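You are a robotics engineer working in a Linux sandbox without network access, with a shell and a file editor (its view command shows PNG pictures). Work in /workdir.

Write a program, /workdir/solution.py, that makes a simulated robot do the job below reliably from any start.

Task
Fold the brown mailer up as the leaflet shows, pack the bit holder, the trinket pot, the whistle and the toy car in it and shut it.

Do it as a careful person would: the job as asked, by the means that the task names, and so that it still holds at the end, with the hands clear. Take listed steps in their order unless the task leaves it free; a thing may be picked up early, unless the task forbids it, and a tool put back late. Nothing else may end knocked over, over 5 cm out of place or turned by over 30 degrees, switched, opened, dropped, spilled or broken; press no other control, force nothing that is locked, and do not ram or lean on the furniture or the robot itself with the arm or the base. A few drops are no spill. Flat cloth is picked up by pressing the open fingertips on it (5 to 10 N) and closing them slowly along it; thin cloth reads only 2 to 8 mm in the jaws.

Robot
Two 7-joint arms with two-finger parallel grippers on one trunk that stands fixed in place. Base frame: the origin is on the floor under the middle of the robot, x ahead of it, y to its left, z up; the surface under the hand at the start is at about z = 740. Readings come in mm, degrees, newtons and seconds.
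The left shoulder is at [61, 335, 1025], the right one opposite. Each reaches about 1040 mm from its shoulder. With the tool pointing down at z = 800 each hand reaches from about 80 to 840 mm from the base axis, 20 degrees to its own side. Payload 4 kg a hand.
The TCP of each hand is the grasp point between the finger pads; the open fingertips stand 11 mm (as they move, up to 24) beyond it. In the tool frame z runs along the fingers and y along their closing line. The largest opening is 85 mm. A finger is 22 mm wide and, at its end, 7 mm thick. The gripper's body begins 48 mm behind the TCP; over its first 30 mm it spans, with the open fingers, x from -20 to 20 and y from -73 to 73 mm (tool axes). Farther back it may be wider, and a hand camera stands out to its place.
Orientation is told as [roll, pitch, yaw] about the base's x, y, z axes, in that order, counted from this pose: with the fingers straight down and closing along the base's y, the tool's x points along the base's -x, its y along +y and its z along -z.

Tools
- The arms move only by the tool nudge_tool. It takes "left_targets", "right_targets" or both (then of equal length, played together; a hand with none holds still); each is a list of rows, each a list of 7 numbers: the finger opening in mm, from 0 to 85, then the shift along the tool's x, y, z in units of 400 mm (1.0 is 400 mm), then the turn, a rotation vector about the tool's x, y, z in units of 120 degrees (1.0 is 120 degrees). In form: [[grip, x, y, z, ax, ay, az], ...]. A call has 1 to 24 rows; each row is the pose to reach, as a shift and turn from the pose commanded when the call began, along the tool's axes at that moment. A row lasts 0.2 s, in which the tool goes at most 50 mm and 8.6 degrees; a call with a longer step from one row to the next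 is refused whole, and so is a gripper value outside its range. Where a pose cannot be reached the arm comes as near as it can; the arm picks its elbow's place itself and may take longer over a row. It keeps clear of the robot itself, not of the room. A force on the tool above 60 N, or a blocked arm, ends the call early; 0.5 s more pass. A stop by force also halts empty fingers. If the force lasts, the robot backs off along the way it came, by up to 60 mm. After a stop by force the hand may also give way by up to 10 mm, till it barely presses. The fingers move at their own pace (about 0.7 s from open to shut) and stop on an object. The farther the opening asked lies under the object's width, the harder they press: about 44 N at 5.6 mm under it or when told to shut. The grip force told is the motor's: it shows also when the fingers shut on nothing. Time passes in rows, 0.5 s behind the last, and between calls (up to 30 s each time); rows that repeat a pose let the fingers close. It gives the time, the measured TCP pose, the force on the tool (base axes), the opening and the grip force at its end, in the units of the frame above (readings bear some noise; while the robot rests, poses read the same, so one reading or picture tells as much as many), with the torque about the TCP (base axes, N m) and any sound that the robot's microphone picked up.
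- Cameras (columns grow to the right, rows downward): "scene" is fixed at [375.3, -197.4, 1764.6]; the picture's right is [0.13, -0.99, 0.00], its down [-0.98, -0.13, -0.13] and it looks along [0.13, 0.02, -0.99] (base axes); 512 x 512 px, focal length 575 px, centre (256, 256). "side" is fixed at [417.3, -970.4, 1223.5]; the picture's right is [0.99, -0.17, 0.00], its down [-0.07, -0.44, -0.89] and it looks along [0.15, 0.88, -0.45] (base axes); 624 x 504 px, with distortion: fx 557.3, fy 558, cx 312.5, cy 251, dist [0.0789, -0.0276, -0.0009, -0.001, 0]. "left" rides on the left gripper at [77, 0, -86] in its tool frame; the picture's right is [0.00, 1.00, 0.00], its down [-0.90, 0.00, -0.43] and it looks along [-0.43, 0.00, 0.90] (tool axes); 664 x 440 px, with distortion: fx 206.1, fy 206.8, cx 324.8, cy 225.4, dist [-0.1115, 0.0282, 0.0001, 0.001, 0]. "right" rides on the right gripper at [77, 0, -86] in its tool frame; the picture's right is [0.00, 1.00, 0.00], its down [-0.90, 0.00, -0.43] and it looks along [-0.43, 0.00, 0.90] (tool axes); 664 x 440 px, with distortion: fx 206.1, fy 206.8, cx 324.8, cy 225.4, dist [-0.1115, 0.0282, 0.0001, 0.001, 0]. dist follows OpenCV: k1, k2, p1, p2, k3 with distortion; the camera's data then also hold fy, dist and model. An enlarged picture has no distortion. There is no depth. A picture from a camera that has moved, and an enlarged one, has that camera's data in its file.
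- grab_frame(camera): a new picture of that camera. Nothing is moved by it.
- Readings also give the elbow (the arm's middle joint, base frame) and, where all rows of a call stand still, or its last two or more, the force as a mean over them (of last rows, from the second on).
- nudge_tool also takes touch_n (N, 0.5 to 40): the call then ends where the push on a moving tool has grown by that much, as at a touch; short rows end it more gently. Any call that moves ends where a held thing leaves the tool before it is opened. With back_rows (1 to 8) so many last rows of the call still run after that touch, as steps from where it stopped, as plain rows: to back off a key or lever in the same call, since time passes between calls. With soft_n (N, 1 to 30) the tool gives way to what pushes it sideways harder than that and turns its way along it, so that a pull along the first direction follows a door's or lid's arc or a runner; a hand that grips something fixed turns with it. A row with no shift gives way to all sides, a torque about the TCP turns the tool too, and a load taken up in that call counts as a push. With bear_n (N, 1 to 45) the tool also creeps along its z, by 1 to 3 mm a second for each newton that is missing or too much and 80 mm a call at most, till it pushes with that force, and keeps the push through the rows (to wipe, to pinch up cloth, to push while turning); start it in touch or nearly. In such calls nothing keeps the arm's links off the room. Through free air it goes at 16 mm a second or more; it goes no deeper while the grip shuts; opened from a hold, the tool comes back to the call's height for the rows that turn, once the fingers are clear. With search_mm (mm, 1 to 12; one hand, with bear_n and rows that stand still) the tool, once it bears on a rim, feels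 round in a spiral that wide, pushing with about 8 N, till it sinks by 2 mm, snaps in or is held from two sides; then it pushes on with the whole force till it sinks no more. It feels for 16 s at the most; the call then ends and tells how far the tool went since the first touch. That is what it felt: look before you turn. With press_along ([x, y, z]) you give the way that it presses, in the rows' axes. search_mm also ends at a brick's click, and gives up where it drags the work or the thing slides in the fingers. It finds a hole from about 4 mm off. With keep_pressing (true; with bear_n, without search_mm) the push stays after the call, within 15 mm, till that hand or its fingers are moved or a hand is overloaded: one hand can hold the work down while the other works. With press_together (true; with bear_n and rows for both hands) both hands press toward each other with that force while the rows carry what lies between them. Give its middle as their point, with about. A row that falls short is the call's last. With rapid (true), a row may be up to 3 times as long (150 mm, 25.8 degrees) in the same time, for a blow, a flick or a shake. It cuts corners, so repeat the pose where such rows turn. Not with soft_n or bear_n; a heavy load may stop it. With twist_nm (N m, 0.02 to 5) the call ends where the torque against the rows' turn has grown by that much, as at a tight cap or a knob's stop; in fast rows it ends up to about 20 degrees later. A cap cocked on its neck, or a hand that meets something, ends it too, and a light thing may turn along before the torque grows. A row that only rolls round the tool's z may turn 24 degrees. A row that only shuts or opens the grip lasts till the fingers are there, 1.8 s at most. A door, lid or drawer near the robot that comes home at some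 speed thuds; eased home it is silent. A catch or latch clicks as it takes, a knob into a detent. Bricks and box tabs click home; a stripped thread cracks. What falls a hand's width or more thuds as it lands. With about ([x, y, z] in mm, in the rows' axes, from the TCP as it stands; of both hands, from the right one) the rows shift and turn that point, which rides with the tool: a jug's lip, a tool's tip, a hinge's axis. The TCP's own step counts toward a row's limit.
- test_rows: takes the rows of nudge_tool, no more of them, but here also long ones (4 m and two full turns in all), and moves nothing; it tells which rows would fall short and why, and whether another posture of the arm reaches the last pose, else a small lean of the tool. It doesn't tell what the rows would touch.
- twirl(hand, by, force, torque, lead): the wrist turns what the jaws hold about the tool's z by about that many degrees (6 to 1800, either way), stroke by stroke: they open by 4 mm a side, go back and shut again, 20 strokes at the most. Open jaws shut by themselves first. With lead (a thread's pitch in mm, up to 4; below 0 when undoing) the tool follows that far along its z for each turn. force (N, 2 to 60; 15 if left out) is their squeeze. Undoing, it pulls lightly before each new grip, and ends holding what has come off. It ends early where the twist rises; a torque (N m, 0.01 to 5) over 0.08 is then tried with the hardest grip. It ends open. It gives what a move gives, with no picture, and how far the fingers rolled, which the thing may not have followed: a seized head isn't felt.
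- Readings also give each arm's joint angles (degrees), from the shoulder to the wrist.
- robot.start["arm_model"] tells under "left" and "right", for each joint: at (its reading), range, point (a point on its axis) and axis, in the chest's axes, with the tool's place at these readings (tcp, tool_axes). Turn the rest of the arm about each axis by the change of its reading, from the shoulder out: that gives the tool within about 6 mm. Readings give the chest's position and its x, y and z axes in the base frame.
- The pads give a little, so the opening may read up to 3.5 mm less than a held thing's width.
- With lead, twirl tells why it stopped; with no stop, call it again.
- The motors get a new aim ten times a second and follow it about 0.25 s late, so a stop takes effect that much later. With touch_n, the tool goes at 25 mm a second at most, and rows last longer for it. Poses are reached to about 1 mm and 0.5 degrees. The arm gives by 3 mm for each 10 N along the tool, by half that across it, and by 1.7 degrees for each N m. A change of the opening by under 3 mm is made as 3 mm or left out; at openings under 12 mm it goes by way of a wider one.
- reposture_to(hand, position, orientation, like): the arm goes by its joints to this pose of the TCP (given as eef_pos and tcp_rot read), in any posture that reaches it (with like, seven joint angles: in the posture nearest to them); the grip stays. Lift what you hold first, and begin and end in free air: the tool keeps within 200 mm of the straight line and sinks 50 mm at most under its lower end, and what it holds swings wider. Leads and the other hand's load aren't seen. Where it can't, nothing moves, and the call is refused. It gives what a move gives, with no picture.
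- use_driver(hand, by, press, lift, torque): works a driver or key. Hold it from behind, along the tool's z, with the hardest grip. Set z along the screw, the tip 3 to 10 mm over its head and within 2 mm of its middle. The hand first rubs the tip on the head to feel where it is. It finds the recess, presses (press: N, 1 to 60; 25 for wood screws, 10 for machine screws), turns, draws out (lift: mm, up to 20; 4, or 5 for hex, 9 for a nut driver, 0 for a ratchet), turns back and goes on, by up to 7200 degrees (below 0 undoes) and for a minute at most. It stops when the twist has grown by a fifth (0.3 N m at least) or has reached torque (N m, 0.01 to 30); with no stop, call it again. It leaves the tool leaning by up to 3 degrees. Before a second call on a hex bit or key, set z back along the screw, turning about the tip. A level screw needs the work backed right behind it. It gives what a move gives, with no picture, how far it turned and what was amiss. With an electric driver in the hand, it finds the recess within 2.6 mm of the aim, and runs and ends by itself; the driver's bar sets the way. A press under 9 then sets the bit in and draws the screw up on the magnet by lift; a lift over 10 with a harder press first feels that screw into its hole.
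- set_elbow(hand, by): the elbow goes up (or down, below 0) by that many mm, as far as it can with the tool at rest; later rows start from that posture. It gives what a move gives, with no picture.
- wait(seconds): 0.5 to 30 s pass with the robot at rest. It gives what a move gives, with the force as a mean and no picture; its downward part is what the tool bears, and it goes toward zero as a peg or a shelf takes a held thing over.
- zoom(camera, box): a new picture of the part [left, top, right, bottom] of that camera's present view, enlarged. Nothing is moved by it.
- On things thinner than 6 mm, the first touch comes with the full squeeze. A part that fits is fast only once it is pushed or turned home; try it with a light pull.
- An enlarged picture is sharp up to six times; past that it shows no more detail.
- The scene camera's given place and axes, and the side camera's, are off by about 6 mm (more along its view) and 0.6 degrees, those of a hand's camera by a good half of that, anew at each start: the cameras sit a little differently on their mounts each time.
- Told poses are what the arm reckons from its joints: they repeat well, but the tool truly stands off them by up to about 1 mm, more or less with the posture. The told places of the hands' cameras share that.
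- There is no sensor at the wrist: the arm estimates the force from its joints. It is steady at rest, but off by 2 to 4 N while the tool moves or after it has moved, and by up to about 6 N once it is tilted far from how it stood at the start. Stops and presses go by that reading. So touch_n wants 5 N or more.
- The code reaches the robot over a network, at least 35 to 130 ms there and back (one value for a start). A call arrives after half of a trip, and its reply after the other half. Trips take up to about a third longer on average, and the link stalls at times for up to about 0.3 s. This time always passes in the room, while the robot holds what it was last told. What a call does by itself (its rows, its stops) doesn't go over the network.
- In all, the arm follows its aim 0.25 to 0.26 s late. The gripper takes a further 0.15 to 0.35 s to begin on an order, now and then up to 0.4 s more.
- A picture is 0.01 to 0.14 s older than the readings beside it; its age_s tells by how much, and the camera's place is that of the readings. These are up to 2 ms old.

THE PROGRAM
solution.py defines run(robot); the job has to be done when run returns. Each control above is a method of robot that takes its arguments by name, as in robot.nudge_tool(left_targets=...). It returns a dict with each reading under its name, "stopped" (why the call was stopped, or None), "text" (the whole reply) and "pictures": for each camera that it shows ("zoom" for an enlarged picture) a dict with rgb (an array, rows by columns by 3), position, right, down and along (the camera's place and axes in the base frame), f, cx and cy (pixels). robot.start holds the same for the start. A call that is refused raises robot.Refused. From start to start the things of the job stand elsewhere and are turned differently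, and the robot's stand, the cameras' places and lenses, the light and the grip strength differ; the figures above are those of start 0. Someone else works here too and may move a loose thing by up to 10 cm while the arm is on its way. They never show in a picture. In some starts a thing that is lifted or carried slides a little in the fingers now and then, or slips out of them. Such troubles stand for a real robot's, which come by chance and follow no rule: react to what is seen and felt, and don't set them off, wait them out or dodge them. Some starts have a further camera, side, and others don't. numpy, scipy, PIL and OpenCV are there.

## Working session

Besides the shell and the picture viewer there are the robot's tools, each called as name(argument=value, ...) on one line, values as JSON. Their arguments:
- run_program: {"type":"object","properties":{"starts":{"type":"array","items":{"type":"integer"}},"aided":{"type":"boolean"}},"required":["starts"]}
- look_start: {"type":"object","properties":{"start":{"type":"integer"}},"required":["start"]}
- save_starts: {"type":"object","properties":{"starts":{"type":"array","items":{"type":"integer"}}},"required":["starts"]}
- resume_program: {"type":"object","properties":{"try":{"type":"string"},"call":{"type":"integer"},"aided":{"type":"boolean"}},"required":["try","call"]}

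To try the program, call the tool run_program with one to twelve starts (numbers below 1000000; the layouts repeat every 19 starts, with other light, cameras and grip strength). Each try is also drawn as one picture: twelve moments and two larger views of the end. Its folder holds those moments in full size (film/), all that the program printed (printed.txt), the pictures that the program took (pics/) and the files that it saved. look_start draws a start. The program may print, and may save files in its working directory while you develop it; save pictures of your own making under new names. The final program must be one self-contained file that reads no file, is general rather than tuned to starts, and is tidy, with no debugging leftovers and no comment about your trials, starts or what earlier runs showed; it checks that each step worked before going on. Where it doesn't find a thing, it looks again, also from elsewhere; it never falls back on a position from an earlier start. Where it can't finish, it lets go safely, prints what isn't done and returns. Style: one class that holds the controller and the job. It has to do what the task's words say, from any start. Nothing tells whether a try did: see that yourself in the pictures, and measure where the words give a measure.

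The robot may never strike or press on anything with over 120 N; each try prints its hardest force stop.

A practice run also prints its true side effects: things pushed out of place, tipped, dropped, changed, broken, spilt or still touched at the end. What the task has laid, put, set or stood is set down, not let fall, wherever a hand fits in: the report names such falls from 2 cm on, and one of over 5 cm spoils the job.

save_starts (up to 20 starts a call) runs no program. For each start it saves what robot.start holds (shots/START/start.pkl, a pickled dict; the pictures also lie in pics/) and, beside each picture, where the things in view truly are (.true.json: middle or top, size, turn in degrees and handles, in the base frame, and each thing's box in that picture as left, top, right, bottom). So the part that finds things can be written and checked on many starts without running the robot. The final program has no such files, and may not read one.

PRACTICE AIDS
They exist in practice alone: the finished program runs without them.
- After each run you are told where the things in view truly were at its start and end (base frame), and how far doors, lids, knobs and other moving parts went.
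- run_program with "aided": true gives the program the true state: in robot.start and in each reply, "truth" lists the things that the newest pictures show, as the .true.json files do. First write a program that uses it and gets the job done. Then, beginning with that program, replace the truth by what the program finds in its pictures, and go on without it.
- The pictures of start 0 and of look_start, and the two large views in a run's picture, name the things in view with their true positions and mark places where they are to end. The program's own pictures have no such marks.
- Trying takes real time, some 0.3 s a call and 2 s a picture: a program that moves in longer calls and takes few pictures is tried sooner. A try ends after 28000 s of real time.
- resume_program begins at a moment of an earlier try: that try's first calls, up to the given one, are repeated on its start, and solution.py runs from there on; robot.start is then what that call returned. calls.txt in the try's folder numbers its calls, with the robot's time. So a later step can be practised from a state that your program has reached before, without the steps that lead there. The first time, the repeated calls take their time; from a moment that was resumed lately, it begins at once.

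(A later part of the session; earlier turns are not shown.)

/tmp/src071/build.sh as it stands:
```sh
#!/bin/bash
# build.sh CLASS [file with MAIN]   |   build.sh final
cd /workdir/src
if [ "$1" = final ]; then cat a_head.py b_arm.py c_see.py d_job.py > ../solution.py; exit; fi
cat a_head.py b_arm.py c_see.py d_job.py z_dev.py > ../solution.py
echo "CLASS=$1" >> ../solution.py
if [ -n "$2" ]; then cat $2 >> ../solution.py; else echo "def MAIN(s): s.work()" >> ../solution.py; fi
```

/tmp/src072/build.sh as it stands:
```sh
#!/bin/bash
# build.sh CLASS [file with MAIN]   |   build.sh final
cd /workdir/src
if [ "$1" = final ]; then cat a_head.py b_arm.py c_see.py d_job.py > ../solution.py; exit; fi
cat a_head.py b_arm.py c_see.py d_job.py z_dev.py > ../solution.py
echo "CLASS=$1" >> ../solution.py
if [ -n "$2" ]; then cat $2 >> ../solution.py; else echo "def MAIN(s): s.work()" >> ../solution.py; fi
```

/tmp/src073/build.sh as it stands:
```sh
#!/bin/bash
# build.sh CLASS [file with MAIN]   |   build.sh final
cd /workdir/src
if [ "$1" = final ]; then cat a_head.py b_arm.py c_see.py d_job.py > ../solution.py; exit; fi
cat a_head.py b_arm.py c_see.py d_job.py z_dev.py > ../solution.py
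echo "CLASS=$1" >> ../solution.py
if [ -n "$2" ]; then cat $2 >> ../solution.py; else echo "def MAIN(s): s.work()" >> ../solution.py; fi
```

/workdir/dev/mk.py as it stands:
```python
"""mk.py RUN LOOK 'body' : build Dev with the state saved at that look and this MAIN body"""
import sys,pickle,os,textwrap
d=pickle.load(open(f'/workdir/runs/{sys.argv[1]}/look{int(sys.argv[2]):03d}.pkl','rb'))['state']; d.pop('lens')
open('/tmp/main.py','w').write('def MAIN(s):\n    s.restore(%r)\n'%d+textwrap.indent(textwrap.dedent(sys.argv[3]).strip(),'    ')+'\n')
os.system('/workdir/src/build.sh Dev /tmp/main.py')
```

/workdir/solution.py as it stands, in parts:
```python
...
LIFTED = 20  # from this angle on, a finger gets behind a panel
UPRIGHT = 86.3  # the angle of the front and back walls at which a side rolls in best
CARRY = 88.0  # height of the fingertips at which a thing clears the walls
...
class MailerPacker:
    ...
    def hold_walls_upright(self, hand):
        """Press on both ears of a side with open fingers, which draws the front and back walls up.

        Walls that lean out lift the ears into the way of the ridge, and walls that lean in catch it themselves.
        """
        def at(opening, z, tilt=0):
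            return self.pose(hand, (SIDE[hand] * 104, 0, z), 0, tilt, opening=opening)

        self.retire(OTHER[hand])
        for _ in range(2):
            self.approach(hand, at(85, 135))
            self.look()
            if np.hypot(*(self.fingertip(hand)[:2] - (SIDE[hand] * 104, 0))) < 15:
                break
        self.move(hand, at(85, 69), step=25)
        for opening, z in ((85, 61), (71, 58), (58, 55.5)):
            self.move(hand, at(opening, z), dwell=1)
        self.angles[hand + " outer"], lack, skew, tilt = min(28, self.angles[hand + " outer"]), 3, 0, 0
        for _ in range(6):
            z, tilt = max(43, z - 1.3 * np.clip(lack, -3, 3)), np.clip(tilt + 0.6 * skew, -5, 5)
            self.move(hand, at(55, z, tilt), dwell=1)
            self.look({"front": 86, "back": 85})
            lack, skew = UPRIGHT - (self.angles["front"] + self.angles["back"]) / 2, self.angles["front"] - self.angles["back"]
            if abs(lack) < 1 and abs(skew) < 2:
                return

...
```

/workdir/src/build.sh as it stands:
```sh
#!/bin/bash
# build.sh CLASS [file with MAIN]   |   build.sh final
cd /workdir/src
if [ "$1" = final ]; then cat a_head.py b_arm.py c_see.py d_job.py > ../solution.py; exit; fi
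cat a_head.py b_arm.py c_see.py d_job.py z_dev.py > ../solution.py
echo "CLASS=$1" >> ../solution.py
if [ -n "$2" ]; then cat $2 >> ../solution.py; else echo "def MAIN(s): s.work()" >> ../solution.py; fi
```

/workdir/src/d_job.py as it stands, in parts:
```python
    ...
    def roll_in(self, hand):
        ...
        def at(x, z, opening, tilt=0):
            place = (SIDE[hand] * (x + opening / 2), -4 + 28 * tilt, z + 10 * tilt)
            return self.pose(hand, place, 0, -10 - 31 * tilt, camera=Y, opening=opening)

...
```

```bash
cd /workdir; sed -i 's/-4 + 28 \* tilt, z + 10 \* tilt)/-4 + 46 * tilt, z + 10 * tilt)/; s/-10 - 31 \* tilt, camera=Y/-10 - 30 * tilt, camera=Y/' src/d_job.py; src/build.sh Dev; (LEAF=250 python3 dev/kin.py 0 1 2 3 4 5 6 7 8 9 2>&1 | grep -v '^The' | cut -c1-330) & (LEAF=250 python3 dev/kin.py 10 11 12 13 14 15 16 17 18 2>&1 | grep -v '^The' | cut -c1-330); wait; grep -h "survey" runs/07[2-4]*/log.txt | sed -E 's/.*\} \[/[/' 
```

```text
10 t 654 tray [555.5 270. ] elbow>120: {} bad {}
11 t 648 tray [556.5 169.5] elbow>120: {} bad {}
12 t 663 tray [459.5 165.5] elbow>120: {} bad {}
13 t 653 tray [451.5 238.5] elbow>120: {} bad {}
14 t 672 tray [513. 181.] elbow>120: {} bad {}
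15 t 654 tray [506. 113.] elbow>120: {} bad {}
16 t 659 tray [554.5 164. ] elbow>120: {} bad {}
17 t 649 tray [502.5  71.5] elbow>120: {} bad {}
18 t 644 tray [551.5 175. ] elbow>120: {} bad {}
0 t 691 tray [505.5  70. ] elbow>120: {} bad {}
1 t 654 tray [509.  132.5] elbow>120: {} bad {}
2 t 654 tray [510.  137.5] elbow>120: {} bad {}
3 t 654 tray [505.5 170. ] elbow>120: {} bad {}
4 t 654 tray [503.5 137.5] elbow>120: {} bad {}
5 t 645 tray [456.5 177. ] elbow>120: {} bad {}
6 t 643 tray [447.5 218. ] elbow>120: {} bad {}
7 t 663 tray [505.5 164. ] elbow>120: {} bad {}
8 t 665 tray [406.  165.5] elbow>120: {} bad {('locking the right inner wall', 'right'): '[ 27.  38.   4. 142. -21. -32.  -4.]', ('folding the right wing', 'right'): '[-18.  27. -28. 130. -92.  11. 181.]'}
9 t 644 tray [502.5 178. ] elbow>120: {} bad {}
[3] 10 survey L(-25.6,430.2,300.1|1,-0,-1|0) R(325.0,430.2,300.1|-0,0,0|0)  # [73, 26, 62, 82, -33, 83, 80] [-30, 11, -26, 93, -5, 77, 95] [123, 149, 1399]
[10] 18 survey L(181.6,34.1,190.4|1,1,0|0) R(24.4,240.2,190.4|-1,-0,1|0)  # [96, 33, 47, 89, -17, 61, -47] [-42, -9, -25, 133, -9, 45, 23] [41, 96, 1374]
[505.  69.] [[774.0, -97.0], [788.0, -497.0]]
[3] 10 survey L(-25.4,430.0,300.1|1,-1,0|0) R(325.1,429.9,300.4|1,0,-0|0)  # [73, 26, 62, 82, -33, 83, 80] [-31, 11, -27, 93, -5, 77, 95] [125, 147, 1398]
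[10] 18 survey L(-153.4,-41.0,190.4|1,-1,1|0) R(99.5,-96.0,189.5|1,-1,1|0)  # [87, 31, 48, 92, -19, 59, -36] [-22, 1, -24, 125, 0, 43, -2] [76, 106, 1381]
[512. 138.] [[770.0, -11.0], [812.0, -409.0]]
[3] 10 survey L(-24.8,430.1,300.0|-2,-1,0|0) R(325.3,429.8,300.1|1,0,1|0)  # [73, 26, 62, 82, -33, 83, 80] [-31, 10, -27, 93, -5, 77, 95] [124, 148, 1398]
[8] 18 survey L(-68.6,-112.5,190.0|-0,-1,1|0) R(170.2,-10.8,190.4|-2,2,-0|0)  # [95, 34, 47, 88, -18, 62, -46] [-38, -7, -22, 132, -7, 45, 20] [46, 90, 1371]
[406. 161.] [[684.0, -8.0], [698.0, -408.0]]
[3] 11 survey L(-24.8,430.0,300.3|-1,1,0|0) R(324.8,430.3,300.4|-1,-0,1|0)  # [73, 26, 62, 82, -33, 83, 79] [-28, 10, -24, 93, -5, 77, 95] [124, 149, 1399]
[10] 20 survey L(-132.4,-68.6,189.1|-1,1,1|0) R(128.0,-74.9,189.5|2,1,1|0)  # [94, 15, 46, 112, -4, 49, -46] [-38, -7, -58, 129, -3, 44, -18] [59, 212, 1429]
[24] 36 survey L(-223.0,95.7,299.9|-1,-0,0|0) R(127.0,89.2,300.1|1,-0,2|0)  # [55, 24, 55, 83, -30, 83, 91] [-13, 17, -26, 84, -2, 76, 78] [167, 190, 1406]
[31] 43 survey L(-133.2,-69.0,190.9|-2,0,1|0) R(126.5,-75.5,189.9|1,-1,0|0)  # [114, 34, 88, 112, -34, 60, -14] [-4, -4, -29, 130, 2, 44, -27] [-30, 104, 1367]
[45] 59 survey L(-24.8,11.3,299.9|0,0,-1|0) R(325.1,5.4,300.0|1,1,-1|0)  # [73, 28, 48, 74, -30, 81, 63] [-39, 10, -17, 93, -6, 80, 113] [126, 134, 1391]
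[52] 66 survey L(-133.3,-68.6,190.2|-1,-1,1|0) R(127.1,-75.0,190.3|1,1,-1|0)  # [113, 28, 81, 113, -27, 56, -21] [-54, -12, -68, 128, -11, 46, -7] [-14, 134, 1389]
[59] 81 survey L(-119.5,48.8,300.3|-1,-0,-1|0) R(230.5,41.2,299.7|1,1,-1|0)  # [73, 26, 62, 82, -33, 83, 80] [-31, 11, -27, 93, -5, 77, 94] [125, 147, 1398]
[66] 88 survey L(-132.9,-68.9,189.6|-0,0,-0|0) R(127.5,-74.1,189.4|0,2,0|0)  # [115, 36, 90, 113, -36, 61, -11] [-40, -7, -60, 129, -3, 44, -17] [-40, 93, 1359]
[3] 10 survey L(-25.2,429.8,300.0|-0,-0,1|0) R(325.1,430.3,300.5|-3,-1,-2|0)  # [73, 26, 62, 82, -33, 82, 80] [-31, 11, -28, 93, -4, 77, 94] [122, 148, 1398]
[8] 17 survey L(-139.1,-60.6,190.7|1,-1,1|0) R(118.7,-81.3,189.4|-2,1,0|0)  # [90, 34, 48, 86, -19, 62, -41] [-31, -1, -22, 128, -3, 43, 11] [66, 86, 1368]
[499.  69.] [[775.0, -58.0], [775.0, -458.0]]
[3] 11 survey L(-25.0,430.3,299.8|-3,-2,1|0) R(325.0,429.9,300.1|-2,0,-0|0)  # [73, 26, 62, 82, -33, 83, 80] [-31, 11, -27, 93, -5, 77, 95] [124, 147, 1399]
[8] 18 survey L(-70.4,-111.1,190.6|-2,-0,0|0) R(169.7,-12.7,190.6|-2,-0,2|0)  # [95, 34, 48, 87, -19, 63, -46] [-39, -7, -21, 132, -8, 45, 22] [43, 85, 1367]
[406. 162.] [[681.0, -7.0], [695.0, -407.0]]
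[3] 12 survey L(-25.2,429.7,299.7|-2,-1,1|0) R(324.6,429.9,300.1|1,1,-1|0)  # [73, 26, 62, 82, -33, 83, 80] [-28, 10, -24, 93, -5, 77, 95] [124, 149, 1399]
[8] 20 survey L(-75.0,-109.5,190.0|-0,-1,1|0) R(169.0,-17.2,190.4|0,1,-1|0)  # [98, 17, 44, 110, -4, 51, -52] [-32, -14, -42, 134, -10, 47, -3] [49, 200, 1425]
[445. 237.] [[722.0, 80.0], [708.0, -320.0]]
[3] 11 survey L(-25.0,429.9,299.7|-1,-0,-0|0) R(325.2,430.2,299.8|1,-1,1|0)  # [73, 26, 62, 82, -33, 83, 80] [-28, 10, -24, 93, -5, 77, 95] [125, 147, 1398]
[8] 19 survey L(-132.9,-68.9,189.2|-1,0,0|0) R(126.4,-75.8,190.6|1,1,0|0)  # [94, 15, 46, 112, -4, 49, -46] [-40, -7, -60, 129, -4, 45, -17] [59, 211, 1429]
[448. 216.] [[725.0, 77.0], [753.0, -323.0]]
```

```bash
cd /workdir; python3 dev/mk.py 074_start46 43 "
s.grip={'left':5.,'right':55.}; h='left'
def at(x, z, opening, lean=0): return s.pose(h, (-(x + opening / 2), -4, z), lean, -10, camera=Y, opening=opening)
s.move(h, at(75, 7, 40), dwell=3)
s.move(h, at(62, 15, 66), at(54, 30, 85), dwell=2)
s.approach(h, *[at(x, z, 85) for x, z in ((50, 55), (58, 80), (75, 110))], step=20)
s.retire('left','right')
s.angles.update(side_angles('left',*SPRUNG), front=78, back=77)
s.look()
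s.log('== lock'); print(s.lock_side('left',1))
"
```

```text
(no output)
```

resume_program(try="074_start46", call=287, aided=true)

```text
start 46: the program ran to its end; ended at 559 s after 71 calls; force stops 0; side effects: none; picture: runs/082_start46/film.png
truly, at the start (base frame, mm): brown mailer middle [390.0, -221.0, 741.0], turned -113.0 degrees; bit holder middle [332.0, 157.0, 753.0], turned -85.0 degrees; brown mailer inside top [393.0, -223.0, 743.0], turned -113.0 degrees; trinket pot middle [431.0, 146.0, 753.0], turned -78.0 degrees; whistle middle [379.0, 181.0, 752.0], turned -93.0 degrees; toy car middle [490.0, 174.0, 754.0], turned -82.0 degrees; brown mailer back wall middle [473.0, -257.0, 741.0], turned to -0.0 degrees (shut 90.0, open 0.0); brown mailer lid middle [555.0, -291.0, 741.0], turned to -0.0 degrees (shut 90.0, open 0.0); brown mailer right lid wing middle [514.0, -391.0, 741.0], turned to 0.0 degrees (shut 90.0, open 0.0); brown mailer right back ear middle [425.0, -369.0, 741.0], turned to 0.0 degrees (shut 90.0, open 0.0); brown mailer left lid wing middle [598.0, -192.0, 741.0], turned to 0.0 degrees (shut 90.0, open 0.0); brown mailer tuck flap middle [634.0, -324.0, 741.0], turned to -0.0 degrees (shut 90.0, open 0.0); brown mailer left back ear middle [519.0, -143.0, 741.0], turned to 0.0 degrees (shut 90.0, open 0.0); brown mailer right outer wall middle [340.0, -339.0, 741.0], turned to 0.0 degrees (shut 90.0, open 0.0); brown mailer left outer wall middle [439.0, -104.0, 741.0], turned to 0.0 degrees (shut 90.0, open 0.0); order tray middle [405.0, 165.0, 746.0], turned -88.0 degrees
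truly, at the end (base frame, mm): brown mailer middle [469.0, -154.0, 741.0], turned -89.0 degrees; bit holder middle [332.0, 157.0, 753.0], turned -85.0 degrees; brown mailer inside top [473.0, -154.0, 743.0], turned -89.0 degrees; trinket pot middle [431.0, 146.0, 753.0], turned -78.0 degrees; whistle middle [379.0, 181.0, 752.0], turned -93.0 degrees; toy car middle [490.0, 174.0, 754.0], turned -82.0 degrees; brown mailer right inner wall middle [472.0, -315.0, 806.0], turned to 28.6 degrees (shut 90.0, open 0.0); brown mailer left inner wall middle [465.0, -12.0, 800.0], turned to 23.4 degrees (shut 90.0, open 0.0); brown mailer right wall top middle [472.0, -303.0, 777.0], turned to 7.0 degrees (shut 90.0, open 0.0); brown mailer right lid wing middle [574.0, -260.0, 852.0], turned to 4.9 degrees (shut 90.0, open 0.0); brown mailer left wall top middle [465.0, -4.0, 770.0], turned to 59.6 degrees (shut 90.0, open 0.0); brown mailer right front ear middle [429.0, -257.0, 774.0], turned to 75.0 degrees (shut 90.0, open 0.0); brown mailer left lid wing middle [570.0, -44.0, 852.0], turned to 0.1 degrees (shut 90.0, open 0.0); brown mailer right outer wall middle [471.0, -277.0, 758.0], turned to 34.4 degrees (shut 90.0, open 0.0); brown mailer right back ear middle [513.0, -255.0, 774.0], turned to 75.5 degrees (shut 90.0, open 0.0); brown mailer left front ear middle [424.0, -53.0, 774.0], turned to 75.0 degrees (shut 90.0, open 0.0)
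truly, parts that move: brown mailer back wall turns from 90 (shut) to 0 (open) degrees: -0 at the start, -0 to 86.9 on the way, 77 at the end; brown mailer lid turns from 90 (shut) to 0 (open) degrees: -0 at the start, -16.1 to -0 on the way, -16.1 at the end; brown mailer right lid wing turns from 90 (shut) to 0 (open) degrees: 0 at the start, 0 to 4.9 on the way, 4.9 at the end; brown mailer right back ear turns from 90 (shut) to 0 (open) degrees: 0 at the start, 0 to 85.9 on the way, 75.5 at the end; brown mailer left lid wing turns from 90 (shut) to 0 (open) degrees: 0 at the start, 0 to 0.1 on the way, 0.1 at the end; brown mailer tuck flap turns from 90 (shut) to 0 (open) degrees: -0 at the start, -0 to -0 on the way, -0 at the end; brown mailer left back ear turns from 90 (shut) to 0 (open) degrees: 0 at the start, 0 to 93.1 on the way, 74.7 at the end; brown mailer right outer wall turns from 90 (shut) to 0 (open) degrees: 0 at the start, 0 to 40.2 on the way, 34.4 at the end
A move was cut short: the inner wall is caught in the jaws
  (call 60 )
False
elbow 81 at 53 calls 69
```

```bash
cd /workdir; cat runs/082_start46/log.txt | sed 's/#.*//' | cut -c1-170 | tail -n +30
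```

```text
[34] 507 hold_walls_upright R(103.4,-1.2,56.6|-2,-2,5|57) back=82 front=85 RBE=76 RFE=76 RO=28 
[35] 508 hold_walls_upright R(103.7,-0.5,55.4|-1,-2,10|54) front=87 RO=21 
  look 6 q [0.6] [466.9, -138.9, -89.9] err [0.9, -0.1, 0.1] {front=88/87, back=83/83, lid=-17/-16} 1.6s
[38] 511 hold_walls_upright R(103.5,-0.7,53.9|-1,-3,8|55) back=86 
  look 7 q [0.6] [467.4, -138.8, -89.8] err [0.8, 0.4, 0.2] {front=88/87, back=87/86, lid=-17/-16} 2.1s
[41] 514 hold_walls_upright R(103.5,-1.5,53.9|-2,-3,5|55) back=87 RO=22 
  look 8 q [0.6] [467.3, -138.9, -89.8] err [0.9, 0.3, 0.2] {front=88/87, back=88/87, lid=-18/-16} 2.7s
[44] 518 hold_walls_upright R(103.6,-1.1,54.9|-2,-1,3|54) back=86 front=84 RO=26 box=(467,-139,-90,0) 
  look 9 q [0.6] [467.2, -139.0, -89.6] err [-0.0, 0.2, 0.4] {front=85/84, back=87/86, lid=-17/-16} 1.8s
[47] 520 hold_walls_upright R(103.1,-1.5,55.7|1,-2,3|54) back=85 front=82 RO=32 
  look 10 q [0.61] [467.1, -139.1, -89.6] err [0.1, 0.1, 0.4] {front=83/82, back=85/84, lid=-17/-16} 1.4s
[50] 523 hold_walls_upright R(103.1,-0.1,54.6|-2,-1,6|54) back=84 front=84 
  look 11 q [0.61] [467.2, -139.1, -89.6] err [0.1, 0.2, 0.4] {front=85/84, back=85/84, lid=-17/-16} 1.9s
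[53] 526 crease_ridge L(-215.0,-4.2,49.5|-3,1,2|0) LO=14 
[54] 531 crease_ridge L(-89.7,-3.4,62.3|-4,-4,25|0) LBE=89 LO=86 LT=84 LI=26 RO=33 
[55] 534 crease_ridge L(-89.7,-3.4,62.2|-4,-4,24|0) R(103.1,-0.1,54.7|-2,-0,6|54) LT=85 LI=25 RO=32 
[56] 536 crease_ridge L(-169.6,-4.1,80.5|-1,-1,2|0) LBE=79 LO=41 LT=46 LI=33 
[57] 539 roll_in L(-180.0,-3.8,77.4|-3,-1,1|61)  
[58] 542 roll_in L(-85.5,-4.5,57.0|-4,-0,5|62) LBE=80 LO=43 LT=65 LI=54 
[59] 544 roll_in L(-86.8,-4.1,57.6|-6,-2,9|50) LBE=88 LO=47 LT=68 LI=50 
[60] 547 roll_in L(-84.4,-1.0,24.2|-2,2,13|61) LBE=93 LO=50 LT=82 LI=35 RBE=86 RFE=93 RO=34 box=(469,-154,-89,0) 
LETGO RuntimeError: the inner wall is caught in the jaws
[61] 550 let_go L(-84.5,-1.9,33.7|-2,-2,2|82) LBE=75 LO=8 LT=85 LI=42 RFE=92 
[62] 551 let_go L(-85.6,-18.5,92.3|-1,-2,-1|82) LO=21 LT=60 LI=23 
[63] 552 let_go R(103.6,1.2,121.4|-2,1,-2|54) LO=26 RBE=76 RFE=75 
[64] 553 retire L(-85.5,-18.5,145.0|-2,-2,0|82)  
[65] 556 retire L(-200.8,-14.1,165.6|1,-0,1|0) back=77 front=77 
[66] 557 reposture L(-200.5,-13.8,165.1|-2,-0,1|0)  
[67] 559 retire R(200.1,-14.8,165.4|-2,1,0|0)  
  look 12 q [0.57] [468.3, -155.0, -88.7] err [1.0, -0.7, 0.3] {LO=64, LT=98/60, LI=99/23, front=79, back=78, lid=-17} 3.5s
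```

```bash
cd /workdir; sed -i 's/^UPRIGHT = 86.3 /UPRIGHT = 87 /; s/if abs(lack) < 1 and abs(skew) < 2:/if abs(lack) < 1.3 and abs(skew) < 3:/' src/[ad]*.py; src/build.sh Dev; grep -n UPRIGHT solution.py; rm -rf /tmp/src083; cp -r src /tmp/src083
```

```text
30:UPRIGHT = 87  # the angle of the front and back walls at which a side rolls in best
929:            lack, skew = UPRIGHT - (self.angles["front"] + self.angles["back"]) / 2, self.angles["front"] - self.angles["back"]
```

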